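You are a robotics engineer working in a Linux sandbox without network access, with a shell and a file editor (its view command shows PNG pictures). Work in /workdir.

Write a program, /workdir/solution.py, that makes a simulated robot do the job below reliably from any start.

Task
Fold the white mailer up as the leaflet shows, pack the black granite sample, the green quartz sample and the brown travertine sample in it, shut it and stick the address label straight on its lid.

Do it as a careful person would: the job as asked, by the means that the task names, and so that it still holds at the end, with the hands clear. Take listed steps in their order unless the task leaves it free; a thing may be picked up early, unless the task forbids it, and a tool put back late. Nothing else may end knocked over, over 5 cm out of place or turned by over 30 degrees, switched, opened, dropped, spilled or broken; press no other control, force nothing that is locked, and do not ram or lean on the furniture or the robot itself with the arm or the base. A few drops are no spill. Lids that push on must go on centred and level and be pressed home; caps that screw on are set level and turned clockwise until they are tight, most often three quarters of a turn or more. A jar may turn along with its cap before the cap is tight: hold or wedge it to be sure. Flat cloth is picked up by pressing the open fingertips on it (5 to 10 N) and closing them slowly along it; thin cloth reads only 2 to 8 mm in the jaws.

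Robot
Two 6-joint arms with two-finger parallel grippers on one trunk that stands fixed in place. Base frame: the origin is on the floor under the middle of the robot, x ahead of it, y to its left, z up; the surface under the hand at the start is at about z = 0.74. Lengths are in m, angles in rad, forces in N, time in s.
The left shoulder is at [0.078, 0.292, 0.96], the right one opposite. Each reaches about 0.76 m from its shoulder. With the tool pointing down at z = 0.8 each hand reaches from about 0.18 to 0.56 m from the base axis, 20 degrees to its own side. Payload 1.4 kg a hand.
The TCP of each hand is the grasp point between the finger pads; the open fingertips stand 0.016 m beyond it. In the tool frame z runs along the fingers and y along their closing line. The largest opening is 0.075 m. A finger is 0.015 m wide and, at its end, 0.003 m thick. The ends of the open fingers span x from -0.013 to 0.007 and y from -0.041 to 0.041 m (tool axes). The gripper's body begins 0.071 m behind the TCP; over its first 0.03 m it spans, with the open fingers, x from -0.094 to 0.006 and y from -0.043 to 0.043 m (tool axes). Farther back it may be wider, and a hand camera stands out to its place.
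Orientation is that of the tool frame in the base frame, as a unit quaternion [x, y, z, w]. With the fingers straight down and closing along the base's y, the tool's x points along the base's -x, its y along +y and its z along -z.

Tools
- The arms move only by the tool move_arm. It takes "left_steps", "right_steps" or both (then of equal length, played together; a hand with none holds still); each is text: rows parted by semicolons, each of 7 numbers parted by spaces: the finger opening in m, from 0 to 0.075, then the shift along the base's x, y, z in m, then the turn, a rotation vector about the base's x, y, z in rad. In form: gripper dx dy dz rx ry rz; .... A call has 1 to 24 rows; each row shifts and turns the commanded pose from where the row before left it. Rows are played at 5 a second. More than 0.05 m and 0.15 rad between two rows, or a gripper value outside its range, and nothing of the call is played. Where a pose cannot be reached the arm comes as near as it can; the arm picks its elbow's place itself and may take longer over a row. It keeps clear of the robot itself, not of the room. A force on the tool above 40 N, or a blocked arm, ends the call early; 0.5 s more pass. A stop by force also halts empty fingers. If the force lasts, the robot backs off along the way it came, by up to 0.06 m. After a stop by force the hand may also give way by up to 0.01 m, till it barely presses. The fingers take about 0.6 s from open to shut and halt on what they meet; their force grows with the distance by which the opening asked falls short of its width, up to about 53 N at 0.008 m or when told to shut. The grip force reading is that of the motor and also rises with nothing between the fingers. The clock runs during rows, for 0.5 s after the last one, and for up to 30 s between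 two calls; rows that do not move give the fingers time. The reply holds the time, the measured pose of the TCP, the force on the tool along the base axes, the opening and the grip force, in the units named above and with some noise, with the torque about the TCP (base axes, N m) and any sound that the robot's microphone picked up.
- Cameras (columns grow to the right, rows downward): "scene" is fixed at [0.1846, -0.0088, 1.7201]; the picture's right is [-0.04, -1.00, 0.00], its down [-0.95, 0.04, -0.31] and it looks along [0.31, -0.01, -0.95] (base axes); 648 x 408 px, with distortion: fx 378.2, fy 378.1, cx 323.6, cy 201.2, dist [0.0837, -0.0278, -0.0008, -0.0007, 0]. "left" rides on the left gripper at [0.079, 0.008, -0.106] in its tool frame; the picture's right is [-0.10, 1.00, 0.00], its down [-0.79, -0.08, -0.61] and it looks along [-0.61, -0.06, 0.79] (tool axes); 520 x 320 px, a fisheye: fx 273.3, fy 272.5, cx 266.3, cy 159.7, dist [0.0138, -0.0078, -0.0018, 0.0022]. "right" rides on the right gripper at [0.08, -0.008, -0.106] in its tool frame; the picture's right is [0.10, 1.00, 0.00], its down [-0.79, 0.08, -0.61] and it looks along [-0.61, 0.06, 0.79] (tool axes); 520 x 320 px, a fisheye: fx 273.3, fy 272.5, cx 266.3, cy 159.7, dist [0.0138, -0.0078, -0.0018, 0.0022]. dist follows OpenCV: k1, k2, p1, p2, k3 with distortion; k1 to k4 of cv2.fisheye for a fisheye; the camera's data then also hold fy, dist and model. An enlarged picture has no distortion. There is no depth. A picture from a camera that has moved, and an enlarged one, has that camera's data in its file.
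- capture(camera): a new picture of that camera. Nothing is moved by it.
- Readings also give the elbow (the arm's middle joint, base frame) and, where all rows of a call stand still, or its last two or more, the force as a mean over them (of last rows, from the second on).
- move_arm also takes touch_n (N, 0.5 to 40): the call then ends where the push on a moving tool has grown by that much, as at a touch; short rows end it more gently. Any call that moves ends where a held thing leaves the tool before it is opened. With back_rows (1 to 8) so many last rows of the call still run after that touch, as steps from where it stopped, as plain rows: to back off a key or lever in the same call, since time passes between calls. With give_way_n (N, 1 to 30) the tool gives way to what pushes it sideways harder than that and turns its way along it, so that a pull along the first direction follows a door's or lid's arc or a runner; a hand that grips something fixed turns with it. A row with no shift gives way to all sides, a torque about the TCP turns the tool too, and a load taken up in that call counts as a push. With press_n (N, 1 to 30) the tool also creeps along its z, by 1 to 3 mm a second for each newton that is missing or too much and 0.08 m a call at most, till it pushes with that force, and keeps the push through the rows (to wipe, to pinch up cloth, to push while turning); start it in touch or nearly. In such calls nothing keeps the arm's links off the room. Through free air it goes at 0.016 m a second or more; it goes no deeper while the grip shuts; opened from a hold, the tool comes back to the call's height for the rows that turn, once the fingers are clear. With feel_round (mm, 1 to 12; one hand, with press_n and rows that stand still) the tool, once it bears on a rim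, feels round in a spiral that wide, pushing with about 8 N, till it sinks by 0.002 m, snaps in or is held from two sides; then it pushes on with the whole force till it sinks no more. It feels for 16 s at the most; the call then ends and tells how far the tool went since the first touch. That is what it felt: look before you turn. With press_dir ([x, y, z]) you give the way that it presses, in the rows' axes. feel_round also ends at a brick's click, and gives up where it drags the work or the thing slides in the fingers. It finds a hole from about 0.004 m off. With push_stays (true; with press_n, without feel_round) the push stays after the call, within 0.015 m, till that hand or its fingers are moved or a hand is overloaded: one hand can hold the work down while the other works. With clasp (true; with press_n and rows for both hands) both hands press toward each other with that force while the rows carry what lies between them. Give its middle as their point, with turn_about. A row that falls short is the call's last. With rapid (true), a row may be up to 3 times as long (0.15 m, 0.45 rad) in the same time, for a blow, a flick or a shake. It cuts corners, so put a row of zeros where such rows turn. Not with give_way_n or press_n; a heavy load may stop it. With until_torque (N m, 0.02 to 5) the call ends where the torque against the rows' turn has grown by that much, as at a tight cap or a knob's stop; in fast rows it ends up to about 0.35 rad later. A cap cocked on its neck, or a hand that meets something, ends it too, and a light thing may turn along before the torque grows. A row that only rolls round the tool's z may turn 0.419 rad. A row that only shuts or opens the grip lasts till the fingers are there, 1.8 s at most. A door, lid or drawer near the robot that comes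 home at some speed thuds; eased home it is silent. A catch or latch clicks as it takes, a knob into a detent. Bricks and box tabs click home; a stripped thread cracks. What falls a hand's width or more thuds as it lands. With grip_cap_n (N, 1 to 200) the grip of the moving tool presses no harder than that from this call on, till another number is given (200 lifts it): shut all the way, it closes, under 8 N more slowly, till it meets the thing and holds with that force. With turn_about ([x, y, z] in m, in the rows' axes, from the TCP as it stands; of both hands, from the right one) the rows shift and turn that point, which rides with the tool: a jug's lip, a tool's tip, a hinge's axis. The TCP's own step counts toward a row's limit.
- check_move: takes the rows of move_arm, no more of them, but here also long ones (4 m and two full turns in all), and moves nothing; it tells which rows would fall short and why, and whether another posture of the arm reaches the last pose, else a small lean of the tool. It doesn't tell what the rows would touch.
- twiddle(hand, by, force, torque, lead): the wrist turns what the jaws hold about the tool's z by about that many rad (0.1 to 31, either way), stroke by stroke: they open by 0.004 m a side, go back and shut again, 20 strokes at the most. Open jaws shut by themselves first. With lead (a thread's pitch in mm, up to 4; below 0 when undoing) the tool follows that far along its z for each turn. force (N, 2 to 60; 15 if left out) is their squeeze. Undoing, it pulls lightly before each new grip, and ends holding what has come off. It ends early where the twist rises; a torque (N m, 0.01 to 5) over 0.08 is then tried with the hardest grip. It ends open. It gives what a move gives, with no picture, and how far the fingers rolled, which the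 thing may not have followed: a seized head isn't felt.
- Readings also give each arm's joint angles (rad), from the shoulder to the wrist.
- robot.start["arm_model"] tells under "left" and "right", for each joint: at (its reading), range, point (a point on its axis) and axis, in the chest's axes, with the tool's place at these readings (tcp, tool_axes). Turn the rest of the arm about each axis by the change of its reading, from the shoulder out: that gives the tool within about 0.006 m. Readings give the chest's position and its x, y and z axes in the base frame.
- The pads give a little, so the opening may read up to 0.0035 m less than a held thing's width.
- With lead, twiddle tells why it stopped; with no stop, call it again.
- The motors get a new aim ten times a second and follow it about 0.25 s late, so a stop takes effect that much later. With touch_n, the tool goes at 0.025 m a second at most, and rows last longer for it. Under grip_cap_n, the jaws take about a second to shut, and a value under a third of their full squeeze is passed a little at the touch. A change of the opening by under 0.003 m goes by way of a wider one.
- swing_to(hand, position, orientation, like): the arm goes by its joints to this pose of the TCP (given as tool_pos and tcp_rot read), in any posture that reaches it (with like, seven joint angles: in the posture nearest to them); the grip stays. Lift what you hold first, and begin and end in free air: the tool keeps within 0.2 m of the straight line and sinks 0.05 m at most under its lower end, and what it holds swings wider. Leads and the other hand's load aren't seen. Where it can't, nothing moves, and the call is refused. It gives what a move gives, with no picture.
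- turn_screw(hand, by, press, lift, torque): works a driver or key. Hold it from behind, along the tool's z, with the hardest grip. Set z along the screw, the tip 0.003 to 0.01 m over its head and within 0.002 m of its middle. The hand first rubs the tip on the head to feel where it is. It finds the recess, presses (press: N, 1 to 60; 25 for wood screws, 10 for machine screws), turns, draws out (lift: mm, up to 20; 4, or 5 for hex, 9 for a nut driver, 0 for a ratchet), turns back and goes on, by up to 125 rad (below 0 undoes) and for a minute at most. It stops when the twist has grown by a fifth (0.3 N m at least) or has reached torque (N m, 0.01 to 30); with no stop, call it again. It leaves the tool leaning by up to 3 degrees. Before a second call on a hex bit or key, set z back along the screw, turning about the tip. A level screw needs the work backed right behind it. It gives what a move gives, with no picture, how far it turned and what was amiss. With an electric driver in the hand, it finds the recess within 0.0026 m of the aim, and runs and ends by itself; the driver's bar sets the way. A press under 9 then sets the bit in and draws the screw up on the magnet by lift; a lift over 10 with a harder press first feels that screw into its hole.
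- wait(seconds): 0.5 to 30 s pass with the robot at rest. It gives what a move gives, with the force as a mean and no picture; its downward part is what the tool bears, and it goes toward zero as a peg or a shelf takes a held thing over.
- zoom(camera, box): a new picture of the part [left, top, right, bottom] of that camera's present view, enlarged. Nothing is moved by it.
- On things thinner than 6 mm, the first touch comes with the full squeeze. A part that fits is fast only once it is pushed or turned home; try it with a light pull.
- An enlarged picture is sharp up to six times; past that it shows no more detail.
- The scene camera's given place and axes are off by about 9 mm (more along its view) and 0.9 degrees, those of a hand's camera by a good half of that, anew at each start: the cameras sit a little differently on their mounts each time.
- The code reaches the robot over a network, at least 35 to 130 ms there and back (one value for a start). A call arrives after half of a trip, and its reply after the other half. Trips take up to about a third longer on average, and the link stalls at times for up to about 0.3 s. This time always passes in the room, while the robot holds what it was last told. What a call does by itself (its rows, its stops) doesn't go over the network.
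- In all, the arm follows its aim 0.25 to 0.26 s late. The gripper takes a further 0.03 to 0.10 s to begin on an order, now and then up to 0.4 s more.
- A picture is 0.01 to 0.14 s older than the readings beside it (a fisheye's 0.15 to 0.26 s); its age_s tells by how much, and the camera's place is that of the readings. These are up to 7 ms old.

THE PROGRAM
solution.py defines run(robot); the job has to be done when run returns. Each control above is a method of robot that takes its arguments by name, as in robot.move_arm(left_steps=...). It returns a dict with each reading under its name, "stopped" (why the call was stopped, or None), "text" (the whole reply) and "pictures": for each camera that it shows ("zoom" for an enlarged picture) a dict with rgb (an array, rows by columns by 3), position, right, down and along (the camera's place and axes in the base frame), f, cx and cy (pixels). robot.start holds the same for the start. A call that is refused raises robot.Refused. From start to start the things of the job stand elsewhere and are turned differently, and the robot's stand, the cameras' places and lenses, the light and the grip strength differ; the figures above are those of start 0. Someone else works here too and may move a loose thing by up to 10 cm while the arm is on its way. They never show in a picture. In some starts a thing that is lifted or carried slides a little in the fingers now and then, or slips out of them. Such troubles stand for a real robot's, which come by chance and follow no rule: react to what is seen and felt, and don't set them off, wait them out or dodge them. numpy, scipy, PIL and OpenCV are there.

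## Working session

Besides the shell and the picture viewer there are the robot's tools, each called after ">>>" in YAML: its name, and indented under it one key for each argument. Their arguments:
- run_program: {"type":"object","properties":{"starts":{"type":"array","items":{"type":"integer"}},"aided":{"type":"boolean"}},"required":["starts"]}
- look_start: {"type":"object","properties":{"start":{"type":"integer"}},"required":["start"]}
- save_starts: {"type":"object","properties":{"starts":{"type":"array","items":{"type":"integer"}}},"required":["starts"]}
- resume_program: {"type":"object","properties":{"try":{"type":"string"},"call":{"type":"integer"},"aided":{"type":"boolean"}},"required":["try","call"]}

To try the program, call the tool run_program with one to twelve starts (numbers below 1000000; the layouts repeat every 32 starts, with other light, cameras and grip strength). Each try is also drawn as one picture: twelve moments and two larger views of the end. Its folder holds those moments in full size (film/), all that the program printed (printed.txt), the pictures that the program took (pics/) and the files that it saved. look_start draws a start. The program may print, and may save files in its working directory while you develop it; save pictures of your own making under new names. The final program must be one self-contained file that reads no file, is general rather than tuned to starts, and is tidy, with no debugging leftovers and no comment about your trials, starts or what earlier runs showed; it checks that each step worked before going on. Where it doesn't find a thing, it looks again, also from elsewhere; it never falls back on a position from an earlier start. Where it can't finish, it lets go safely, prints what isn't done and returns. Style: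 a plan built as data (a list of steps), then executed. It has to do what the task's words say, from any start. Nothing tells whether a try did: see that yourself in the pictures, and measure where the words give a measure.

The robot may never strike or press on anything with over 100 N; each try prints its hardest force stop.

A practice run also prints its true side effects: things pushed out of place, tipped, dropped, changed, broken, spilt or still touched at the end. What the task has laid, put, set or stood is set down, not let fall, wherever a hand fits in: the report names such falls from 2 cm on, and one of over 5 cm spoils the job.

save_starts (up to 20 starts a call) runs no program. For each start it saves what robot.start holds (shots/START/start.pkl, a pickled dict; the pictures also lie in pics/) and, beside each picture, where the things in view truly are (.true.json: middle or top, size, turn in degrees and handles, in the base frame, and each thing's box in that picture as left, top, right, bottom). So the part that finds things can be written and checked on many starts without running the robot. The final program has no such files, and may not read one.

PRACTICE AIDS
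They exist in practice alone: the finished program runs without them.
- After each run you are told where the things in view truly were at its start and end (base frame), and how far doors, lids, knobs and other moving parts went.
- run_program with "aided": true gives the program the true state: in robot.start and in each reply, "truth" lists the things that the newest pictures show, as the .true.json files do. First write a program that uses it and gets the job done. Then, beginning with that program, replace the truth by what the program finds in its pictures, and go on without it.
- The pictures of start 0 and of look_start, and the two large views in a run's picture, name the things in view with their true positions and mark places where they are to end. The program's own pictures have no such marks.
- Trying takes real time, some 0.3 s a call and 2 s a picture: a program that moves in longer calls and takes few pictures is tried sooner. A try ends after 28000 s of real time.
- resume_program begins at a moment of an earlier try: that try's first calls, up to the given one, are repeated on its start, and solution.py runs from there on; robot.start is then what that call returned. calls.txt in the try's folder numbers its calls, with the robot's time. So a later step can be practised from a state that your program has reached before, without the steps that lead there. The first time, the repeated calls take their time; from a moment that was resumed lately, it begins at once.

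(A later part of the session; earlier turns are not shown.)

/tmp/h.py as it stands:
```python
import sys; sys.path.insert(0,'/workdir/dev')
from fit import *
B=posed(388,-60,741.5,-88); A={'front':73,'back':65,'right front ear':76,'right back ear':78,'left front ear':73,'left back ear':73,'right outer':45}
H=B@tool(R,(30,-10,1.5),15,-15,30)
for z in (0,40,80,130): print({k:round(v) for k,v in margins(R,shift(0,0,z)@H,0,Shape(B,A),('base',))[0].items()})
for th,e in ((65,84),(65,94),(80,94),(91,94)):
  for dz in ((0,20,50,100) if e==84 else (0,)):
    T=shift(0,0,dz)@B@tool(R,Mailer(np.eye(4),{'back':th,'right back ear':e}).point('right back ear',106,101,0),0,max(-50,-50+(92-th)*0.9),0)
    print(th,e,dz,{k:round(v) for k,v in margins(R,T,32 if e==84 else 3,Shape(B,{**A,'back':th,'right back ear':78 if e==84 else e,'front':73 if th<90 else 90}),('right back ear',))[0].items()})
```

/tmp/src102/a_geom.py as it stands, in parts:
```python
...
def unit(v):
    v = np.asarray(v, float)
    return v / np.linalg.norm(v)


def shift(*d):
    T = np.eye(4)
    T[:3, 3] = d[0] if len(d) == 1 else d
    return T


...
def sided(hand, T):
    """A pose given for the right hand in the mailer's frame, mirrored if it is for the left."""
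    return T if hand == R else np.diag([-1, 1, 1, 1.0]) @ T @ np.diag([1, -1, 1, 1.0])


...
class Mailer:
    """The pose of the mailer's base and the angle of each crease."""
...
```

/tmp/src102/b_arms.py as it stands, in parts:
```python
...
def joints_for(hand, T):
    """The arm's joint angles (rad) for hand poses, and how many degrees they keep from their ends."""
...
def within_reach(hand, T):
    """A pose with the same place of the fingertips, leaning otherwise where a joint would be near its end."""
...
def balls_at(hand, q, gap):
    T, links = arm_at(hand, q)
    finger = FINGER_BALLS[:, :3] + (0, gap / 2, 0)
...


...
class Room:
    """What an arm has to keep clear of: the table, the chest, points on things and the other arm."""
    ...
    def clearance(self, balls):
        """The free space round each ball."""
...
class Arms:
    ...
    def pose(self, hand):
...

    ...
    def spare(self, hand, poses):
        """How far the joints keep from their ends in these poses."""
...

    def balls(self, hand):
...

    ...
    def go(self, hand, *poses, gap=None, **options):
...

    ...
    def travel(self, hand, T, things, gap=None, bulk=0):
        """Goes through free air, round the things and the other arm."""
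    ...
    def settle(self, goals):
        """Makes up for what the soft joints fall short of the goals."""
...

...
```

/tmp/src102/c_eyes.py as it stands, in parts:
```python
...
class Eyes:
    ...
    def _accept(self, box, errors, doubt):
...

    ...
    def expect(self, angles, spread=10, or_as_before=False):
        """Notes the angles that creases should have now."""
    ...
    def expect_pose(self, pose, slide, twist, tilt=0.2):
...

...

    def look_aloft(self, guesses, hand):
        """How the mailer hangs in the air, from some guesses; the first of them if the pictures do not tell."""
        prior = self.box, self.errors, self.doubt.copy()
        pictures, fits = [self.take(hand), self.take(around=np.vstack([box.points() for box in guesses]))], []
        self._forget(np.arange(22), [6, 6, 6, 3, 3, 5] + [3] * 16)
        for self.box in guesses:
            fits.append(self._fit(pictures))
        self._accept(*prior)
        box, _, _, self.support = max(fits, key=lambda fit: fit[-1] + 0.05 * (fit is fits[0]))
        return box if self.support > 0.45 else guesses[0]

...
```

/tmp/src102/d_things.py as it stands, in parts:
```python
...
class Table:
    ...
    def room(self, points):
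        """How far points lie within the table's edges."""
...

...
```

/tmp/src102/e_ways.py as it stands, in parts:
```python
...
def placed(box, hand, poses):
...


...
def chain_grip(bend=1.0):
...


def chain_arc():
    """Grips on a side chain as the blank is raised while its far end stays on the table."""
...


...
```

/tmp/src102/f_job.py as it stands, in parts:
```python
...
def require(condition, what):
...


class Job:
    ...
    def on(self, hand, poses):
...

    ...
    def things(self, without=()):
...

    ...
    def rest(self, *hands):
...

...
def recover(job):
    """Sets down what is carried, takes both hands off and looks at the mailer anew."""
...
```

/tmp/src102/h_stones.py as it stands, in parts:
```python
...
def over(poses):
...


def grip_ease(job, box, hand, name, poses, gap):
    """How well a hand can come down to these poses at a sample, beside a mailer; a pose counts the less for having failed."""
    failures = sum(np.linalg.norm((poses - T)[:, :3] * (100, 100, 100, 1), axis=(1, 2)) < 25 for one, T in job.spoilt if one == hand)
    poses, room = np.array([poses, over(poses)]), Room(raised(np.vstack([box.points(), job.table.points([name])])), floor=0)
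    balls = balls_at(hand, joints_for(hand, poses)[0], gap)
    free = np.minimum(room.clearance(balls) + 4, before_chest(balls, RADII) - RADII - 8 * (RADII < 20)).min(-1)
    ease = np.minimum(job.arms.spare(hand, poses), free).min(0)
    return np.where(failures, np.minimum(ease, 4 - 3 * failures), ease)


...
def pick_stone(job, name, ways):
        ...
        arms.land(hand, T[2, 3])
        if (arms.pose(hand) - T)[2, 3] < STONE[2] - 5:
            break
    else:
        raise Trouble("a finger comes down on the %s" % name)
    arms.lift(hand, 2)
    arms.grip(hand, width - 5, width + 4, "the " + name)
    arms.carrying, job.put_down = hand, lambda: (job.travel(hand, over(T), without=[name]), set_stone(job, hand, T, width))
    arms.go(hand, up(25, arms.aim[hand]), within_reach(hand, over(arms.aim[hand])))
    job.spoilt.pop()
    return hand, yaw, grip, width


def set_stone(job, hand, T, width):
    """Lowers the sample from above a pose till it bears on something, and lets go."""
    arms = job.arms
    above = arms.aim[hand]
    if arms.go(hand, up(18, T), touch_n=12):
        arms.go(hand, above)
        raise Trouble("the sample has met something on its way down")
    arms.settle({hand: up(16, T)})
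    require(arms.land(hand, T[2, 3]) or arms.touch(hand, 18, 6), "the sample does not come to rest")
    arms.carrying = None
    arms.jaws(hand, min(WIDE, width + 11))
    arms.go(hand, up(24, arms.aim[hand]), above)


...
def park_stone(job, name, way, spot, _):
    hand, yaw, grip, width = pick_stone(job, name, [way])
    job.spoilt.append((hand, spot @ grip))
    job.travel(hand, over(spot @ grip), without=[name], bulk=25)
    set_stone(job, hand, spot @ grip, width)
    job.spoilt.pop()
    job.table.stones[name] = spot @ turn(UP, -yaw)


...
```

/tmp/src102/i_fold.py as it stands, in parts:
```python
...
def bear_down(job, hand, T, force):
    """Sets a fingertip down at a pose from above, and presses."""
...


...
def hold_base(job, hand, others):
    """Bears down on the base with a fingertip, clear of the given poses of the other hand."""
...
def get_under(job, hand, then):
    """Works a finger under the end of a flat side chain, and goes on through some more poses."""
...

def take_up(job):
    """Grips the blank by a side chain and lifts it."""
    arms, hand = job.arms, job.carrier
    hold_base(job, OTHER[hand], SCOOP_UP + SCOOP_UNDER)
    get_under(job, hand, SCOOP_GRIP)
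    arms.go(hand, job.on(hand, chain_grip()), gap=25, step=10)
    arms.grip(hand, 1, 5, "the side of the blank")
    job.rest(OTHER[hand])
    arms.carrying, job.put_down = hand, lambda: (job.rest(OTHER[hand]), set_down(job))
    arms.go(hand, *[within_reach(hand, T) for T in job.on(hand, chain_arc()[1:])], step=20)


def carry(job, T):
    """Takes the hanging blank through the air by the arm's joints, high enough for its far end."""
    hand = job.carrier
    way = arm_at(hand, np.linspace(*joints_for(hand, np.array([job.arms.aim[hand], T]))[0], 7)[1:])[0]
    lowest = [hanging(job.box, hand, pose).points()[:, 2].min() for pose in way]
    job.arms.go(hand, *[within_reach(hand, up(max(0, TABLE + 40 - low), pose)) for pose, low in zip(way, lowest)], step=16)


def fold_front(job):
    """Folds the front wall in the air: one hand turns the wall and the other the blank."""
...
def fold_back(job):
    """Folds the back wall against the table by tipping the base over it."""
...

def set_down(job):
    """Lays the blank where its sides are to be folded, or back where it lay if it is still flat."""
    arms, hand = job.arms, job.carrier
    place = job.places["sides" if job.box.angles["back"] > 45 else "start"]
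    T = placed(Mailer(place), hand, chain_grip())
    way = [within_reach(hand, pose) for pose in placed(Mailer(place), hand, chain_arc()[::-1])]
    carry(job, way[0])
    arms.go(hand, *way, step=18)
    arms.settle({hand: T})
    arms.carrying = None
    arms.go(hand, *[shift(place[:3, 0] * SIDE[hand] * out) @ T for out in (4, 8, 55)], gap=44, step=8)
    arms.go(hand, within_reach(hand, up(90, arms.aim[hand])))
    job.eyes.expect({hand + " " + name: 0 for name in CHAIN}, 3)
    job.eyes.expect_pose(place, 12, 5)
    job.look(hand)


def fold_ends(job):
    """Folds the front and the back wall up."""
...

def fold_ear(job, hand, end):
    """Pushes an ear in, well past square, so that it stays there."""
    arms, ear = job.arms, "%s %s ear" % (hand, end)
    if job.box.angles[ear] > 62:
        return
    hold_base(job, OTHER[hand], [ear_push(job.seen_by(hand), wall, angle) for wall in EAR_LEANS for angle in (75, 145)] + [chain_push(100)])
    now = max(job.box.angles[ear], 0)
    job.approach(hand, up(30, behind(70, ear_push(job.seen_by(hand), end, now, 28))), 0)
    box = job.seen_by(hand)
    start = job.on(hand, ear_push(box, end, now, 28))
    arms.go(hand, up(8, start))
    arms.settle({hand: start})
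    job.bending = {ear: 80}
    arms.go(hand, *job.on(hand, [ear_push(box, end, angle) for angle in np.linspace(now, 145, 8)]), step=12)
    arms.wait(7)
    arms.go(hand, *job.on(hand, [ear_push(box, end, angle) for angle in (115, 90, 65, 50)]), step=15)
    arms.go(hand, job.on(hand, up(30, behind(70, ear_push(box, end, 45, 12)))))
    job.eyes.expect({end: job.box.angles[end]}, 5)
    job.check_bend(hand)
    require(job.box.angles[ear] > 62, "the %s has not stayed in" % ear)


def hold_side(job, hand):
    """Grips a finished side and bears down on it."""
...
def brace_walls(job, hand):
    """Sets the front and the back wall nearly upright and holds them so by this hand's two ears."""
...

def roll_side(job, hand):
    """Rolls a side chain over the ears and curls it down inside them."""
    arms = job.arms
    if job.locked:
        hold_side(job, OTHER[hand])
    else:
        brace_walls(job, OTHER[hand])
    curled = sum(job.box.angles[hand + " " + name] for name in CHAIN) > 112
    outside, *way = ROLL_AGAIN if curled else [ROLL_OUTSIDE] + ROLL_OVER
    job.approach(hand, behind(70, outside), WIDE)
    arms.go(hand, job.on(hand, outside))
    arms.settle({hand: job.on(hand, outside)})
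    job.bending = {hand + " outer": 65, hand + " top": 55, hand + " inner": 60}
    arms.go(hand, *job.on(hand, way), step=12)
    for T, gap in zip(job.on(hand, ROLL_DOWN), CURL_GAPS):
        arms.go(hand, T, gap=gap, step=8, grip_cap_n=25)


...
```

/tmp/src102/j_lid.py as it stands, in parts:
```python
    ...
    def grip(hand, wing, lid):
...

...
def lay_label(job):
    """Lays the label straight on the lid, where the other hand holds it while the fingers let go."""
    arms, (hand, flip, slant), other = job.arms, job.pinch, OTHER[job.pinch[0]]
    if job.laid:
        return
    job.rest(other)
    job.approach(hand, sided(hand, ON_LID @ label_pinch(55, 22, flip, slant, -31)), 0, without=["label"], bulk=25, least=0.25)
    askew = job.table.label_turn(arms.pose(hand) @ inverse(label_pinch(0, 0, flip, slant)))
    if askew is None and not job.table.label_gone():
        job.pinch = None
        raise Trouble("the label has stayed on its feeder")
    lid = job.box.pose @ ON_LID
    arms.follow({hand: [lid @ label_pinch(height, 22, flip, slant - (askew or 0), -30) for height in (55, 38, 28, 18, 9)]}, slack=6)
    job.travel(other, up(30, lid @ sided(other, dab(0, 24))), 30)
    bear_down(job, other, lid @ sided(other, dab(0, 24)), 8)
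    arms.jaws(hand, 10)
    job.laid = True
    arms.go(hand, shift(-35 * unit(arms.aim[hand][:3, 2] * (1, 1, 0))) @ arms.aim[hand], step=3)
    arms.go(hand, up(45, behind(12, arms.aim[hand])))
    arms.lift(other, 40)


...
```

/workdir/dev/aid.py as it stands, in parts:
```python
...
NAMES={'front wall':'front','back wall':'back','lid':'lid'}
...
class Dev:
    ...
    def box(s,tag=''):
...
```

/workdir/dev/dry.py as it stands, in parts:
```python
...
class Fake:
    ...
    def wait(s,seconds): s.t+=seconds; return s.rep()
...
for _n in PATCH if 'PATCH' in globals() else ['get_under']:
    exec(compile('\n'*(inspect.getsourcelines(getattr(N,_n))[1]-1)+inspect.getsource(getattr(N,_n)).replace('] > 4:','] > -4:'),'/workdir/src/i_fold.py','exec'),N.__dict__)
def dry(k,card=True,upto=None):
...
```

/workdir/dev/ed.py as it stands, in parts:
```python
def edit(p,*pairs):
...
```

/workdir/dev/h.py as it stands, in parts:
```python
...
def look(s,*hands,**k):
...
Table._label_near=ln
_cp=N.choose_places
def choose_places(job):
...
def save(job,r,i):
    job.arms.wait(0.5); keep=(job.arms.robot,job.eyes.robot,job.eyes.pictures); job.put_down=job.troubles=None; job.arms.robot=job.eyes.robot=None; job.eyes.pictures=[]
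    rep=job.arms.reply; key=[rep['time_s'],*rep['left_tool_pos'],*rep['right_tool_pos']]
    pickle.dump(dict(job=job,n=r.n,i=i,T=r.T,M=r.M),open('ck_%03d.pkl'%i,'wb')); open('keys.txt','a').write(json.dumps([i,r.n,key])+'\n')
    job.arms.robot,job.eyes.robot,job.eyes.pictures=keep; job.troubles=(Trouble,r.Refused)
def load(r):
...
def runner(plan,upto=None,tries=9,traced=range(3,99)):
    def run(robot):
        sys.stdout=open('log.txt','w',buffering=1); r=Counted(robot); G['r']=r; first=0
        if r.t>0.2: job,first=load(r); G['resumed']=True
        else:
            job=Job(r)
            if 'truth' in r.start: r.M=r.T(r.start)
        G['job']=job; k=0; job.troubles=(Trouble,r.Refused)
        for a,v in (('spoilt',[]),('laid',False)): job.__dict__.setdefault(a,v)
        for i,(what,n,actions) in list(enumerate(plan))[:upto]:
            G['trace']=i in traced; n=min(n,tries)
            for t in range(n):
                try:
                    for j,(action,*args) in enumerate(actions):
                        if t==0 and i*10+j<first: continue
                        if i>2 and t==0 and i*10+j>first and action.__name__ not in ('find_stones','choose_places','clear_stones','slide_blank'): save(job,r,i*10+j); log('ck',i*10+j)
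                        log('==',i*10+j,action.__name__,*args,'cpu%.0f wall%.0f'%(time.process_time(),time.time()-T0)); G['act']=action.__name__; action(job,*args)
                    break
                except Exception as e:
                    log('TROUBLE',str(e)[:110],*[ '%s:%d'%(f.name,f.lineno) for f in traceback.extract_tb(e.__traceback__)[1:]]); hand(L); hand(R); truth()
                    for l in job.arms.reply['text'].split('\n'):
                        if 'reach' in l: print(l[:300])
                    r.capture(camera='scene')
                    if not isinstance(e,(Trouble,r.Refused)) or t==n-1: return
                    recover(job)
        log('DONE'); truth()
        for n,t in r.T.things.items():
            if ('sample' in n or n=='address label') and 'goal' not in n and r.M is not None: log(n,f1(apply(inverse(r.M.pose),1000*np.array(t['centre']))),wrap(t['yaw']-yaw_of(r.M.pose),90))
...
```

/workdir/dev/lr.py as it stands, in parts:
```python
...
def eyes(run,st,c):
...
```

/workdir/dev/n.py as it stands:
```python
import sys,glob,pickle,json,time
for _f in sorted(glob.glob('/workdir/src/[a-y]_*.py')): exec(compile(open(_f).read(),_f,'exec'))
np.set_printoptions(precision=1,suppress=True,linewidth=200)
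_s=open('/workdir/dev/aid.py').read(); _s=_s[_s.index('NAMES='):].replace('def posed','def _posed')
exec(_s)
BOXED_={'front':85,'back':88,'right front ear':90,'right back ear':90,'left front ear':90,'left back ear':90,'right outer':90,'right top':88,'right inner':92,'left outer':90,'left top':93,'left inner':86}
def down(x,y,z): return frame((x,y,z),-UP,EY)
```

```bash
cd /workdir/dev; cat > /tmp/q.py <<'E'
from ed import edit
edit('src/j_lid.py',
("""    job.travel(other, up(30, lid @ sided(other, dab(0, 24))), 30)
    bear_down(job, other, lid @ sided(other, dab(0, 24)), 8)
""","""    job.travel(other, up(30, lid @ sided(other, dab(0, 17))), 16)
    bear_down(job, other, lid @ sided(other, dab(0, 17)), 10)
"""))
edit('src/i_fold.py',
("""    arms = job.arms
    if job.locked:
        hold_side(job, OTHER[hand])
    else:
        brace_walls(job, OTHER[hand])
""","""    arms = job.arms
    if job.locked:
        hold_side(job, OTHER[hand])
    else:
        brace_walls(job, OTHER[hand])
    arms.heard = ""
"""),
("""        roll_side(job, hand)
    arms.heard = ""
    arms.go(hand, job.on(hand, shift(-5, 0, 0) @ SIDE_SEAT), step=10)
    arms.go(hand, *[job.on(hand, SIDE_SEAT)] * 2, gap=14, grip_cap_n=200)
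""","""        roll_side(job, hand)
    arms.go(hand, job.on(hand, shift(-5, 0, 0) @ SIDE_SEAT), step=10)
    arms.go(hand, *[job.on(hand, SIDE_SEAT)] * 2, gap=14, grip_cap_n=200)
    job.bending = {hand + " outer": 90, hand + " top": 75, hand + " inner": 102}
"""),
(("def take_up(job):","def carry(job, T):"),'''def lift_blank(job):
    """Grips the side chain that lies between the fingers, and lifts the blank by it."""
    arms, hand = job.arms, job.carrier
    arms.go(hand, job.on(hand, chain_grip()), gap=25, step=10)
    arms.grip(hand, 1, 5, "the side of the blank")
    job.rest(OTHER[hand])
    arms.carrying, job.put_down = hand, lambda: (job.rest(OTHER[hand]), lower_blank(job), leave_blank(job))
    arms.go(hand, *[within_reach(hand, T) for T in job.on(hand, chain_arc()[1:])], step=20)


def take_up(job):
    hold_base(job, OTHER[job.carrier], SCOOP_UP + SCOOP_UNDER)
    get_under(job, job.carrier, SCOOP_GRIP)
    lift_blank(job)


'''),
(("def set_down(job):","def fold_ear(job"),'''def lower_blank(job):
    """Lays the blank where its sides are to be folded, or back where it lay if it is still flat."""
    arms, hand = job.arms, job.carrier
    place = job.places["sides" if job.box.angles["back"] > 45 else "start"]
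    way = [within_reach(hand, pose) for pose in placed(Mailer(place), hand, chain_arc()[::-1])]
    carry(job, way[0])
    arms.go(hand, *way, step=18)
    arms.settle({hand: placed(Mailer(place), hand, chain_grip())})
    arms.carrying = None
    job.eyes.expect({hand + " " + name: 9 for name in CHAIN}, 4)
    job.eyes.expect_pose(place, 12, 5)


def leave_blank(job):
    arms, hand = job.arms, job.carrier
    arms.go(hand, *[shift(job.box.pose[:3, 0] * (1, 1, 0) * SIDE[hand] * out) @ arms.aim[hand] for out in (4, 8, 55)], gap=44, step=8)
    arms.go(hand, within_reach(hand, up(90, arms.aim[hand])))
    job.eyes.expect({hand + " " + name: 0 for name in CHAIN}, 3)
    job.look(hand, slide=10)


def fold_ends(job):
    """Folds the front and the back wall up; the latter once more if the lid's weight would tip the blank over."""
    take_up(job)
    if job.box.angles["front"] < 60:
        fold_front(job)
    if job.box.angles["back"] < 45:
        fold_back(job)
    lower_blank(job)
    if job.eyes.look(tilt=3, least=0.5) and job.box.angles["back"] < 56.5:
        hold_base(job, OTHER[job.carrier], [chain_grip()])
        job.look(tilt=1)
        lift_blank(job)
        fold_back(job)
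        lower_blank(job)
    leave_blank(job)
    require(job.box.angles["front"] > 60 and job.box.angles["back"] > 45, "a wall has not stayed up")


'''))
edit('src/h_stones.py',
("def grip_ease(job",'''def aloft(job, hand, name, T):
    """Where to hold a sample over a pose, drawn in from the table's edge as far as there is room."""
    inward = unit(np.r_[(job.table.low + job.table.high) / 2 - T[:2, 3], 0])
    poses = np.array([within_reach(hand, shift(way * inward) @ over(T)) for way in (0, 30, 60)])
    free = Room(job.things(without=[name]), job.arms.balls(OTHER[hand]), 25).clearance(balls_at(hand, joints_for(hand, poses)[0], 0)).min(1)
    return poses[np.argmax(np.minimum(job.table.room(poses[:, :3, 3]), 90) + 4 * np.minimum(free, 20) + 9 * np.minimum(job.arms.spare(hand, poses), 4))]


def grip_ease(job'''),
("arms.go(hand, up(25, arms.aim[hand]), within_reach(hand, over(arms.aim[hand])))","arms.go(hand, up(25, arms.aim[hand]), aloft(job, hand, name, arms.aim[hand]))"),
("job.travel(hand, over(spot @ grip), without=[name], bulk=25)","job.travel(hand, aloft(job, hand, name, spot @ grip), without=[name], bulk=25)"))
edit('dev/h.py',
("job.arms.wait(0.5); keep=(job.arms.robot,job.eyes.robot,job.eyes.pictures); job.put_down=job.troubles=None","job.arms.wait(0.5); tr=job.troubles; keep=(job.arms.robot,job.eyes.robot,job.eyes.pictures); job.put_down=job.troubles=None"),
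("keep; job.troubles=(Trouble,r.Refused)","keep; job.troubles=tr"),
("k=0; job.troubles=(Trouble,r.Refused)","k=0; job.troubles=(Trouble,r.Refused,ValueError,LookupError,cv2.error)"),
("""                    if not isinstance(e,(Trouble,r.Refused)) or t==n-1: return
                    recover(job)
""","""                    if not isinstance(e,job.troubles): return
                    recover(job)
                    if t==n-1: return
"""),
("_cp=N.choose_places","_cp=choose_places"))
E
python3 - < /tmp/q.py; cd /workdir; grep -n "set_down" src/*.py dev/dry.py dev/h.py; grep -n -A12 "def room\|def points" src/d_things.py | head -40; sed -n '/^NAMES=/,$p' dev/aid.py | cut -c1-200 | head -50; cat dev/dry.py | cut -c1-200 | head -70
```

```text
47:    def room(self, points):
48-        """How far points lie within the table's edges."""
49-        return np.minimum(points[..., :2] - self.low, self.high - points[..., :2]).min(-1)
50-
51:    def points(self, without=()):
52-        stones = [block_points(pose, STONE) for name, pose in self.stones.items() if name not in without]
53-        feeder = [] if self.feeder is None else [block_points(self.feeder, FEEDER)]
54-        label = [] if self.label is None or "label" in without else [block_points(self.label, LABEL)]
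55-        return np.vstack([self.leaflet, *stones, *feeder, *label])
56-
57-    def _label_near(self, pose):
58-        """The pose of the label on its feeder near a pose, how clear it is, and how much of that place is in view."""
59-        def rims(at):
60-            label = view.cover([corners(at, LABEL)])
61-            within = label & ~view.cover([corners(at, (LABEL[0] - 5, LABEL[1] - 5, 0))])
62-            around = view.cover([corners(at, LABEL)], 4) & ~label
63-            return [within / within.sum() - around / around.sum()]
NAMES={'front wall':'front','back wall':'back','lid':'lid'}
for s_ in SIDE: NAMES.update({s_+' outer wall':s_+' outer',s_+' wall top':s_+' top',s_+' inner wall':s_+' inner',s_+' front ear':s_+' front ear',s_+' back ear':s_+' back ear',s_+' lid wing':s_+' wing'
MID={'base':(0,0),'front':(0,-91.3),'back':(0,91.3),'lid':(0,181),'flap':(0,266)}
for s_,k_ in SIDE.items(): MID.update({s_+' outer':(k_*121,0),s_+' top':(k_*161.8,0),s_+' inner':(k_*202,0),s_+' front ear':(k_*104,-90.2),s_+' back ear':(k_*104,90.2),s_+' wing':(k_*99.3,181)})
def pname(n):
    n=n.replace('white mailer ','')
    return NAMES.get(n,'flap' if 'flap' in n else None)
import warnings; warnings.simplefilter('ignore')
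class Truth:
    def __init__(s): s.M=None; s.things={}
    def __call__(s,reply):
        T={t['name']:t for t in reply.get('truth',[])}; s.things.update(T); s.seen=set()
        m=T.get('white mailer')
        if s.M is None: s.M=Mailer(lying(*(1000*np.array(m['centre'][:2])),m['yaw']))
        A=dict(s.M.angles); obs=[]
        for n,t in T.items():
            k=pname(n)
            if k and 'now' in t: A[k]=t['now']; obs.append((k,t)); s.seen.add(k)
        M0=Mailer(np.eye(4),A); P=[];Q=[]
        def known(k): return k=='base' or (k in s.seen and known(PANELS[k][0]))
        for k,t in obs:
            if known(k): P.append(M0.point(k,*MID[k])); Q.append(np.array(t['centre'])*1000+[0,0,0.3])
        if m and 'lid' not in s.seen and False: P.append(np.zeros(3)); Q.append(np.array(m['centre'])*1000)
        if len(P)>=3:
            P=np.array(P);Q=np.array(Q); r=Rotation.align_vectors(Q-Q.mean(0),P-P.mean(0))[0].as_matrix()
            X=np.eye(4); X[:3,:3]=r; X[:3,3]=Q.mean(0)-r@P.mean(0); s.err=np.abs(apply(X,P)-Q).max()
        else: X=s.M.pose; s.err=-1
        if m and m['centre'][2]<0.7435:
            fl=[t for k,t in obs if PANELS[k][0]=='base' and 'axis' in t]; yaw=m['yaw']
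            X0=lying(*(1000*np.array(m['centre'][:2])),yaw)
            if len(P)>=3:
                a_=P[:,:2]-P[:,:2].mean(0); b_=Q[:,:2]-Q[:,:2].mean(0); y2=np.degrees(np.arctan2((a_[:,0]*b_[:,1]-a_[:,1]*b_[:,0]).sum(),(a_*b_).sum()))
                if abs(wrap(y2-yaw))<1: X0=lying(*(1000*np.array(m['centre'][:2])),y2)
            X=X0
        s.M=Mailer(X,A); return s.M
def euler(T): return Rotation.from_matrix(T[:3,:3]).as_euler('ZXY',degrees=True)
def posed(x,y,z,yaw,pitch=0,roll=0): return shift(x,y,z)@turn(UP,yaw)@turn(EX,pitch)@turn(EY,roll)
def sh(n): return ''.join(w[0] for w in n.split()).upper() if ' ' in n else n
def f1(v,n=0): return '('+' '.join('%.*f'%(n,x) for x in v)+')'
class Dev:
    def __init__(s,robot):
        sys.stdout=open('log.txt','w',buffering=1); s.a=Arms(robot); s.T=Truth(); s.r=robot
        if 'truth' in robot.start: s.T(robot.start)
    def M(s): return s.T(s.a.reply)
    def box(s,tag=''):
        M=s.M(); snd=[l for l in s.a.reply['text'].split('\n') if 'sound' in l or 'click' in l or 'thud' in l]
        print('  ',tag,'t=%.0f'%s.a.reply.get('time_s',0),f1(M.pose[:3,3]),f1(euler(M.pose)),'e%.0f'%s.T.err,' '.join('%s=%.0f%s'%(sh(k),v,'' if k in s.T.seen else '?') for k,v in sorted(M.angles.item
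    def hand(s,h,tag='',M=None):
        a=s.a; P=a.pose(h); D=P@inverse(a.aim[h])
        print(tag,h[0].upper(),f1(P[:3,3]),'d',f1(P[:3,3]-a.aim[h][:3,3]),f1(rotvec(D)),'F',f1(a.force(h)),'g%.1f'%a.opening(h))
from lays import *
import n as N, traceback, inspect
PROF=np.array([[0,-6,2.5],[10,-17,5],[20,-27,7],[35,-42,13],[50,-62,21],[58,-88,25],[70,-94,28]],float)
def _fp():
    out=[]
    for d in np.arange(0,70.1,3.5):
        xb=np.interp(d,PROF[:,0],PROF[:,1]); t=np.interp(d,PROF[:,0],PROF[:,2])
        for x in np.linspace(xb,6,max(2,int((6-xb)/6)+1)): out+=[[x,0,-d],[x,t,-d]]
    return np.array(out)
def _bx(x,y,z,step=8):
    P=np.stack(np.meshgrid(*[np.linspace(*r,max(2,int((r[1]-r[0])/step)+1)) for r in (x,y,z)]),-1).reshape(-1,3)
    return P[np.any([np.isclose(P[:,i],r[0])|np.isclose(P[:,i],r[1]) for i,r in enumerate((x,y,z))],0)]
FP=_fp(); BODY=np.vstack([_bx((-94,6),(-43,43),(-117,-87)),_bx((-14,80),(-13,13),(-140,-130)),_bx((72,100),(-21,21),(-144,-118))])
def hpts(g): f=FP+[0,g/2,0]; return np.vstack([f,f*[1,-1,1],BODY])
def card_clear(box,P,skip=()):
    best=(99,'',0)
    for n,p in PANELS.items():
        if n in skip: continue
        Q=apply(inverse(box.panel(n)),P); c=np.array(p[3],float); s=np.roll(c,-1,0)-c; nr=np.c_[s[:,1],-s[:,0]]/np.linalg.norm(s,axis=1)[:,None]
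        d=np.hypot(np.maximum((Q[:,:2]@nr.T-(c*nr).sum(1)).max(1),0),np.maximum(np.abs(Q[:,2])-1.5,0)); i=d.argmin()
        if d[i]<best[0]: best=(d[i],sh(n),i)
    return best
def path_clear(box,poses,g,skip=(),n=8):
    H=hpts(g); best=(99,'',[0])
    for A,B in zip(poses,poses[1:] if len(poses)>1 else poses):
        for t in np.linspace(0,1,n):
            d,w,i=card_clear(box,apply(blend(A,B,t),H),skip)
            if d<best[0]: best=(d,w,H[i])
    return best
class Fake:
    Refused=RuntimeError
    def __init__(s,job): s.job=job; s.T={h:REST[h]@shift(0,0,-TIP) for h in SIDE}; s.g={h:75. for h in SIDE}; s.t=0; s.rec=[]; s.n=0
    def rep(s,stop=None):
        d={'stopped':stop,'text':'click','time_s':s.t}
        for h in SIDE: d.update({h+'_tool_pos':s.T[h][:3,3]/1000,h+'_tcp_rot':Rotation.from_matrix(s.T[h][:3,:3]).as_quat(),h+'_opening':max(s.g[h],2.2)/1000,h+'_wrist_force':[0,0,0]})
        return d
    def wait(s,seconds): s.t+=seconds; return s.rep()
    def move_arm(s,**k):
        rows={h:np.array([[float(x) for x in r.split()] for r in k[h+'_steps'].split(';')]) for h in SIDE if h+'_steps' in k}; job=s.job; s.n+=1
        fr=[f for f in inspect.stack(0) if '/src/' in f.filename and not f.filename.endswith(('b_arms.py','f_job.py'))]
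        via='travel' if any(f.function=='travel' for f in inspect.stack(0)) else ''
        where='%s:%d'%(fr[0].function,fr[0].lineno) if fr else 'x'; n=len(next(iter(rows.values()))); s.t+=n*.2+.6
        if 'touch_n' in k:
            for h in rows: rows[h]=rows[h][:1].copy(); rows[h][0,1:4]=unit(rows[h][0,1:4])*(.007 if 'side' in where else .022 if 'pick' in where else .012)
            n=1
        res={h:dict(spare=99,card=(99,''),thing=99,arm=99,chest=99) for h in rows}; tree=cKDTree(job.table.points())
        for i in range(n):
            for h in rows:
                r=rows[h][i]; assert np.linalg.norm(r[1:4])<=.05 and np.linalg.norm(r[4:])<=.15 and 0<=r[0]<=.075,(where,r)
                s.g[h]=r[0]*1000; s.T[h]=nudge(np.r_[r[1:4]*1000,np.degrees(r[4:])],s.T[h][:3,3])@s.T[h]
            B={h:balls_at(h,joints_for(h,s.T[h]@shift(0,0,TIP))[0],s.g[h]) for h in SIDE}
            for h in rows:
                T=s.T[h]@shift(0,0,TIP); R_=res[h]; P=apply(T,hpts(s.g[h]))
                R_['spare']=min(R_['spare'],joints_for(h,T)[1]); R_['card']=min(R_['card'],card_clear(job.box,P)[:2]) if s.card and not job.arms.carrying else R_['card']
                R_['thing']=min(R_['thing'],tree.query(P[::3])[0].min(),(tree.query(B[h][-14:])[0]-RADII[-14:]).min()); R_['chest']=min(R_['chest'],np.maximum(P[:,0]-CHEST_X,P[:,2]-CHEST_Z).min())
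                R_['arm']=min(R_['arm'],(np.linalg.norm(B[L][:,None]-B[R],axis=-1)-RADII-RADII[:,None]).min())
        for h in rows: s.rec.append((s.step,where+via[:1],h,res[h]))
        return s.rep('touch' if 'touch_n' in k else None)
def _look(s,*h,**k): s.box=s.box.at(lying(*s.box.pose[:2,3],yaw_of(s.box.pose))); s.changed={}; s.support=1; return True
Eyes.look=_look; Table.see_stone=lambda *a:True; Table.see_label=lambda *a:True; Table.label_gone=lambda *a:False; Table.label_turn=lambda *a:0; Table.find_stones=lambda *a:True
Eyes.look_aloft=lambda s,g,h:g[0]; _sp=Arms.go
def _go(s,h,*p,**k):
    if k.get('touch_n')==12: k.pop('touch_n')
    return _sp(s,h,*p,**k)
Arms.go=_go
Arms.grip=lambda s,h,*a: s.jaws(h,0)
for _n in PATCH if 'PATCH' in globals() else ['get_under']:
    exec(compile('\n'*(inspect.getsourcelines(getattr(N,_n))[1]-1)+inspect.getsource(getattr(N,_n)).replace('] > 4:','] > -4:'),'/workdir/src/i_fold.py','exec'),N.__dict__)
def dry(k,card=True,upto=None):
    job=layout(k); r=Fake(job); r.card=card; job.arms.robot=job.eyes.robot=r; bad=None
```

```bash
cd /workdir/dev; cat > /tmp/q.py <<'E'
from ed import edit
edit('src/c_eyes.py',("    def look_aloft(self",'''    def glance(self, **doubts):
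        """How the mailer seems to lie, by the scene camera alone; nothing of it is kept."""
        prior, changed = (self.box, self.errors, self.doubt.copy()), dict(self.changed)
        self.look(**doubts)
        seen, self.changed = self.box, changed
        self._accept(*prior)
        return seen

    def look_aloft(self'''))
edit('src/i_fold.py',
("""    if job.eyes.look(tilt=3, least=0.5) and job.box.angles["back"] < 56.5:
""","""    if job.eyes.glance(tilt=3, least=0.5).angles["back"] < 56.5:
        job.look(tilt=3)
"""),
("shift(job.box.pose[:3, 0] * (1, 1, 0) * SIDE[hand] * out)","shift(job.box.pose[:3, 0] * SIDE[hand] * out)"),
("    job.look(hand, slide=10)\n\n\ndef fold_ends","    job.look(hand)\n\n\ndef fold_ends"))
E
python3 - < /tmp/q.py; cat > build_dev.sh <<'E'
#!/bin/bash
cd /workdir
{ cat src/[a-y]_*.py; echo; echo "import sys,glob,pickle,json,time,os,traceback"; sed -n '/^NAMES=/,/^class Dev/p' dev/aid.py | grep -v '^class Dev' | grep -v '^def posed'; sed -n '4,$p' dev/h.py; echo "run=runner(PLAN)"; } > solution.py
E
chmod +x build_dev.sh; ./build_dev.sh; cd /workdir; python3 -c "
import solution as s; print(s.run)"; cd dev; sed -n '70,$p' dry.py | cut -c1-220; (timeout 500 python3 dry.py n 5 16 21 | tail -30 | cut -c1-200)
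```

```text
<function runner.<locals>.run at 0x7fb5fee176a0>
    job=layout(k); r=Fake(job); r.card=card; job.arms.robot=job.eyes.robot=r; bad=None
    for i,(f,*a) in [(i*10+j,x) for i,p in enumerate(PLAN) for j,x in enumerate(p[2])][4:upto]:
        r.step=i
        try: f(job,*a)
        except Exception as e: bad=(i,repr(e),['%s:%d'%(f.name,f.lineno) for f in traceback.extract_tb(e.__traceback__)[1:]]); break
    return job,r,bad
if __name__=='__main__':
    card=sys.argv[1]=='c'
    for k in map(int,sys.argv[2:]):
        t0=time.time(); job,r,bad=dry(k,card); print('==',k,job.carrier[0],job.tucker[0],'calls',r.n,'t %.0f'%r.t,'cpu %.0f'%(time.time()-t0),bad or '')
        agg={}
        for st,w,h,x in r.rec:
            fl=[('%s%.0f'%(n,x[n])) for n,lim in (('spare',3),('thing',6),('arm',12),('chest',0)) if x[n]<lim and not (n=='thing' and ('stone' in w or 'label' in w))]+(['%s%.0f'%x['card'][::-1]] if x['card'][0]<5 else []
            if fl: agg.setdefault(st,{})[w.replace('_','')+h[0].upper()]=','.join(fl)
        for st in agg: print('  ',st,*['%s=%s'%x for x in agg[st].items()])
== 5 l l calls 405 t 784 cpu 37 
   104 foldflap:107L=arm10 foldflap:107R=arm10
== 16 l l calls 425 t 808 cpu 45 
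   104 foldflap:107L=arm10 foldflap:107R=arm10
   111 laylabel:199L=spare3
== 21 l l calls 406 t 788 cpu 38 
   104 foldflap:107L=arm10 foldflap:107R=arm10
```

```bash
cd /workdir; python3 - <<'E'
import ast,glob
def names(s): return {n.name for n in ast.parse(s).body if hasattr(n,'name')}|{t.id for n in ast.parse(s).body if isinstance(n,ast.Assign) for x in n.targets for t in ast.walk(x) if isinstance(t,ast.Name)}
print(names(''.join(open(f).read() for f in sorted(glob.glob('src/[a-y]_*.py'))))&names(open('dev/h.py').read()))
E
rm -rf /tmp/src103; cp -r src /tmp/src103
```

```text
{'Table', 'PLAN', 'Eyes', 'choose_places'}
```

>>> run_program:
  starts: [53,28,29,30,31,128,129,130,131,132,133,134]

```text
start 53: the program crashed; ended at 80 s after 55 calls; force stops 0; side effects: none; picture: runs/103_start53/film.png
truly, at the start (base frame, m): white mailer middle [0.364, 0.072, 0.741], turned -107.0 degrees; black granite sample middle [0.421, 0.36, 0.748], turned -171.0 degrees; white mailer inside top [0.368, 0.071, 0.743], turned -107.0 degrees; green quartz sample middle [0.577, 0.276, 0.748], turned 5.0 degrees; brown travertine sample middle [0.531, 0.36, 0.748], turned 132.0 degrees; address label middle [0.491, -0.204, 0.8], turned -75.0 degrees; white mailer right front ear middle [0.248, -0.002, 0.741], turned to -0.0 degrees (shut 90.0, open 0.0); white mailer right outer wall middle [0.33, -0.044, 0.741], turned to -0.0 degrees (shut 90.0, open 0.0); white mailer right wall top middle [0.318, -0.083, 0.741], turned to 0.0 degrees (shut 90.0, open 0.0); white mailer right inner wall middle [0.307, -0.122, 0.741], turned to 0.0 degrees (shut 90.0, open 0.0); white mailer front wall middle [0.277, 0.098, 0.741], turned to -0.0 degrees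 (shut 90.0, open 0.0); white mailer right back ear middle [0.421, -0.053, 0.741], turned to 0.0 degrees (shut 90.0, open 0.0); white mailer left front ear middle [0.307, 0.197, 0.741], turned to -0.0 degrees (shut 90.0, open 0.0); white mailer left inner wall middle [0.421, 0.266, 0.741], turned to 0.0 degrees (shut 90.0, open 0.0); white mailer left wall top middle [0.41, 0.227, 0.741], turned to 0.0 degrees (shut 90.0, open 0.0); white mailer left outer wall middle [0.398, 0.188, 0.741], turned to -0.0 degrees (shut 90.0, open 0.0)
truly, at the end (base frame, m): white mailer middle [0.364, 0.072, 0.741], turned -107.0 degrees; black granite sample middle [0.421, 0.36, 0.748], turned -171.0 degrees; white mailer inside top [0.368, 0.071, 0.743], turned -107.0 degrees; green quartz sample middle [0.577, 0.276, 0.748], turned 5.0 degrees; brown travertine sample middle [0.531, 0.36, 0.748], turned 132.0 degrees; address label middle [0.491, -0.204, 0.8], turned -75.0 degrees; white mailer left inner wall middle [0.421, 0.266, 0.741], turned to 0.0 degrees (shut 90.0, open 0.0); white mailer left wall top middle [0.41, 0.227, 0.741], turned to 0.0 degrees (shut 90.0, open 0.0); white mailer left front ear middle [0.307, 0.197, 0.741], turned to -0.0 degrees (shut 90.0, open 0.0); white mailer left outer wall middle [0.398, 0.188, 0.741], turned to -0.0 degrees (shut 90.0, open 0.0); white mailer right inner wall middle [0.307, -0.122, 0.741], turned to 0.0 degrees (shut 90.0, open 0.0); label feeder middle [0.525, -0.195, 0.77], turned -75.0 degrees; white mailer front wall middle [0.277, 0.098, 0.741], turned to -0.0 degrees (shut 90.0, open 0.0); white mailer left back ear middle [0.48, 0.146, 0.741], turned to 0.0 degrees (shut 90.0, open 0.0); white mailer right wall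 top middle [0.318, -0.083, 0.741], turned to 0.0 degrees (shut 90.0, open 0.0); white mailer right outer wall middle [0.33, -0.044, 0.741], turned to -0.0 degrees (shut 90.0, open 0.0)
truly, parts that move: white mailer right front ear turns from 90 (shut) to 0 (open) degrees: -0 at the start, -0 to -0 on the way, -0 at the end; white mailer right outer wall turns from 90 (shut) to 0 (open) degrees: -0 at the start, -0 to -0 on the way, -0 at the end; white mailer right wall top turns from 90 (shut) to 0 (open) degrees: 0 at the start, 0 to 0 on the way, 0 at the end; white mailer right inner wall turns from 90 (shut) to 0 (open) degrees: 0 at the start, 0 to 0 on the way, 0 at the end; white mailer front wall turns from 90 (shut) to 0 (open) degrees: -0 at the start, -0 to -0 on the way, -0 at the end; white mailer right back ear turns from 90 (shut) to 0 (open) degrees: 0 at the start, 0 to 0 on the way, 0 at the end; white mailer left front ear turns from 90 (shut) to 0 (open) degrees: -0 at the start, -0 to -0 on the way, -0 at the end; white mailer left inner wall turns from 90 (shut) to 0 (open) degrees: 0 at the start, 0 to 0 on the way, 0 at the end
Traceback (most recent call last):
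  File "solution.py", line 2659, in run
    if i>2 and t==0 and i*10+j>first and action.__name__ not in ('find_stones','choose_places','clear_stones','slide_blank'): save(job,r,i*10+j); log('ck',i*10+j)
                                                                                                                              ~~~~^^^^^^^^^^^^^^
  File "solution.py", line 2634, in save
    pickle.dump(dict(job=job,n=r.n,i=i,T=r.T,M=r.M),open('ck_%03d.pkl'%i,'wb')); open('keys.txt','a').write(json.dumps([i,r.n,key])+'\n')
    ~~~~~~~~~~~^^^^^^^^^^^^^^^^^^^^^^^^^^^^^^^^^^^^^^^^^^^^^^^^^^^^^^^^^^^^^^^^
_pickle.PicklingError: Can't pickle <class '<run_path>.Job'>: import of module '<run_path>' failed

During handling of the above exception, another exception occurred:

Traceback (most recent call last):
  File "solution.py", line 2667, in run
    if not isinstance(e,job.troubles): return
           ~~~~~~~~~~^^^^^^^^^^^^^^^^
TypeError: isinstance() arg 2 must be a type, a tuple of types, or a union

start 28: the program crashed; ended at 77 s after 52 calls; force stops 0; side effects: none; picture: runs/103_start28/film.png
truly, at the start (base frame, m): white mailer middle [0.385, 0.193, 0.741], turned -112.0 degrees; black granite sample middle [0.386, 0.409, 0.748], turned 166.0 degrees; white mailer inside top [0.389, 0.191, 0.743], turned -112.0 degrees; green quartz sample middle [0.696, 0.296, 0.748], turned -140.0 degrees; brown travertine sample middle [0.572, 0.369, 0.748], turned 71.0 degrees; address label middle [0.557, -0.079, 0.8], turned -99.0 degrees; white mailer right inner wall middle [0.309, 0.006, 0.741], turned to 0.0 degrees (shut 90.0, open 0.0); white mailer right wall top middle [0.324, 0.043, 0.741], turned to 0.0 degrees (shut 90.0, open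 0.0); white mailer right outer wall middle [0.339, 0.081, 0.741], turned to -0.0 degrees (shut 90.0, open 0.0); white mailer left front ear middle [0.341, 0.323, 0.741], turned to -0.0 degrees (shut 90.0, open 0.0); white mailer right front ear middle [0.262, 0.13, 0.741], turned to -0.0 degrees (shut 90.0, open 0.0); white mailer front wall middle [0.3, 0.227, 0.741], turned to -0.0 degrees (shut 90.0, open 0.0); white mailer right back ear middle [0.429, 0.062, 0.741], turned to 0.0 degrees (shut 90.0, open 0.0); white mailer left outer wall middle [0.43, 0.305, 0.741], turned to -0.0 degrees (shut 90.0, open 0.0); white mailer left wall top middle [0.446, 0.343, 0.741], turned to 0.0 degrees (shut 90.0, open 0.0); white mailer left inner wall middle [0.461, 0.38, 0.741], turned to 0.0 degrees (shut 90.0, open 0.0)
truly, at the end (base frame, m): white mailer middle [0.385, 0.193, 0.741], turned -112.0 degrees; black granite sample middle [0.386, 0.409, 0.748], turned 166.0 degrees; white mailer inside top [0.389, 0.191, 0.743], turned -112.0 degrees; green quartz sample middle [0.696, 0.296, 0.748], turned -140.0 degrees; brown travertine sample middle [0.572, 0.369, 0.748], turned 71.0 degrees; address label middle [0.557, -0.079, 0.8], turned -99.0 degrees; white mailer left front ear middle [0.341, 0.323, 0.741], turned to -0.0 degrees (shut 90.0, open 0.0); white mailer left inner wall middle [0.461, 0.38, 0.741], turned to 0.0 degrees (shut 90.0, open 0.0); white mailer left wall top middle [0.446, 0.343, 0.741], turned to 0.0 degrees (shut 90.0, open 0.0); white mailer left outer wall middle [0.43, 0.305, 0.741], turned to -0.0 degrees (shut 90.0, open 0.0); white mailer front wall middle [0.3, 0.227, 0.741], turned to -0.0 degrees (shut 90.0, open 0.0); white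 mailer left back ear middle [0.507, 0.255, 0.741], turned to 0.0 degrees (shut 90.0, open 0.0); white mailer right front ear middle [0.262, 0.13, 0.741], turned to -0.0 degrees (shut 90.0, open 0.0); white mailer back wall middle [0.47, 0.158, 0.741], turned to -0.0 degrees (shut 90.0, open 0.0); white mailer right outer wall middle [0.339, 0.081, 0.741], turned to -0.0 degrees (shut 90.0, open 0.0); white mailer left lid wing middle [0.59, 0.217, 0.741], turned to 0.0 degrees (shut 90.0, open 0.0)
truly, parts that move: white mailer right inner wall turns from 90 (shut) to 0 (open) degrees: 0 at the start, 0 to 0 on the way, 0 at the end; white mailer right wall top turns from 90 (shut) to 0 (open) degrees: 0 at the start, 0 to 0 on the way, 0 at the end; white mailer right outer wall turns from 90 (shut) to 0 (open) degrees: -0 at the start, -0 to -0 on the way, -0 at the end; white mailer left front ear turns from 90 (shut) to 0 (open) degrees: -0 at the start, -0 to -0 on the way, -0 at the end; white mailer right front ear turns from 90 (shut) to 0 (open) degrees: -0 at the start, -0 to -0 on the way, -0 at the end; white mailer front wall turns from 90 (shut) to 0 (open) degrees: -0 at the start, -0 to -0 on the way, -0 at the end; white mailer right back ear turns from 90 (shut) to 0 (open) degrees: 0 at the start, 0 to 0 on the way, 0 at the end; white mailer left outer wall turns from 90 (shut) to 0 (open) degrees: -0 at the start, -0 to -0 on the way, -0 at the end
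Traceback (most recent call last):
  File "solution.py", line 2659, in run
    if i>2 and t==0 and i*10+j>first and action.__name__ not in ('find_stones','choose_places','clear_stones','slide_blank'): save(job,r,i*10+j); log('ck',i*10+j)
                                                                                                                              ~~~~^^^^^^^^^^^^^^
  File "solution.py", line 2634, in save
    pickle.dump(dict(job=job,n=r.n,i=i,T=r.T,M=r.M),open('ck_%03d.pkl'%i,'wb')); open('keys.txt','a').write(json.dumps([i,r.n,key])+'\n')
    ~~~~~~~~~~~^^^^^^^^^^^^^^^^^^^^^^^^^^^^^^^^^^^^^^^^^^^^^^^^^^^^^^^^^^^^^^^^
_pickle.PicklingError: Can't pickle <class '<run_path>.Job'>: import of module '<run_path>' failed

During handling of the above exception, another exception occurred:

Traceback (most recent call last):
  File "solution.py", line 2667, in run
    if not isinstance(e,job.troubles): return
           ~~~~~~~~~~^^^^^^^^^^^^^^^^
TypeError: isinstance() arg 2 must be a type, a tuple of types, or a union

start 29: the program crashed; ended at 84 s after 53 calls; force stops 0; side effects: none; picture: runs/103_start29/film.png
truly, at the start (base frame, m): white mailer middle [0.366, -0.07, 0.741], turned -107.0 degrees; black granite sample middle [0.393, 0.277, 0.748], turned -57.0 degrees; white mailer inside top [0.37, -0.071, 0.743], turned -107.0 degrees; green quartz sample middle [0.542, 0.203, 0.748], turned -90.0 degrees; brown travertine sample middle [0.321, 0.186, 0.748], turned -4.0 degrees; address label middle [0.628, -0.259, 0.8], turned -76.0 degrees; white mailer right front ear middle [0.249, -0.143, 0.741], turned to -0.0 degrees (shut 90.0, open 0.0); white mailer right outer wall middle [0.33, -0.186, 0.741],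 turned to -0.0 degrees (shut 90.0, open 0.0); white mailer front wall middle [0.279, -0.044, 0.741], turned to -0.0 degrees (shut 90.0, open 0.0); white mailer right wall top middle [0.319, -0.225, 0.741], turned to 0.0 degrees (shut 90.0, open 0.0); white mailer right back ear middle [0.422, -0.196, 0.741], turned to 0.0 degrees (shut 90.0, open 0.0); white mailer back wall middle [0.453, -0.097, 0.741], turned to -0.0 degrees (shut 90.0, open 0.0); white mailer right inner wall middle [0.307, -0.263, 0.741], turned to 0.0 degrees (shut 90.0, open 0.0); white mailer left front ear middle [0.31, 0.056, 0.741], turned to -0.0 degrees (shut 90.0, open 0.0); white mailer left outer wall middle [0.401, 0.046, 0.741], turned to -0.0 degrees (shut 90.0, open 0.0); white mailer left back ear middle [0.482, 0.003, 0.741], turned to 0.0 degrees (shut 90.0, open 0.0)
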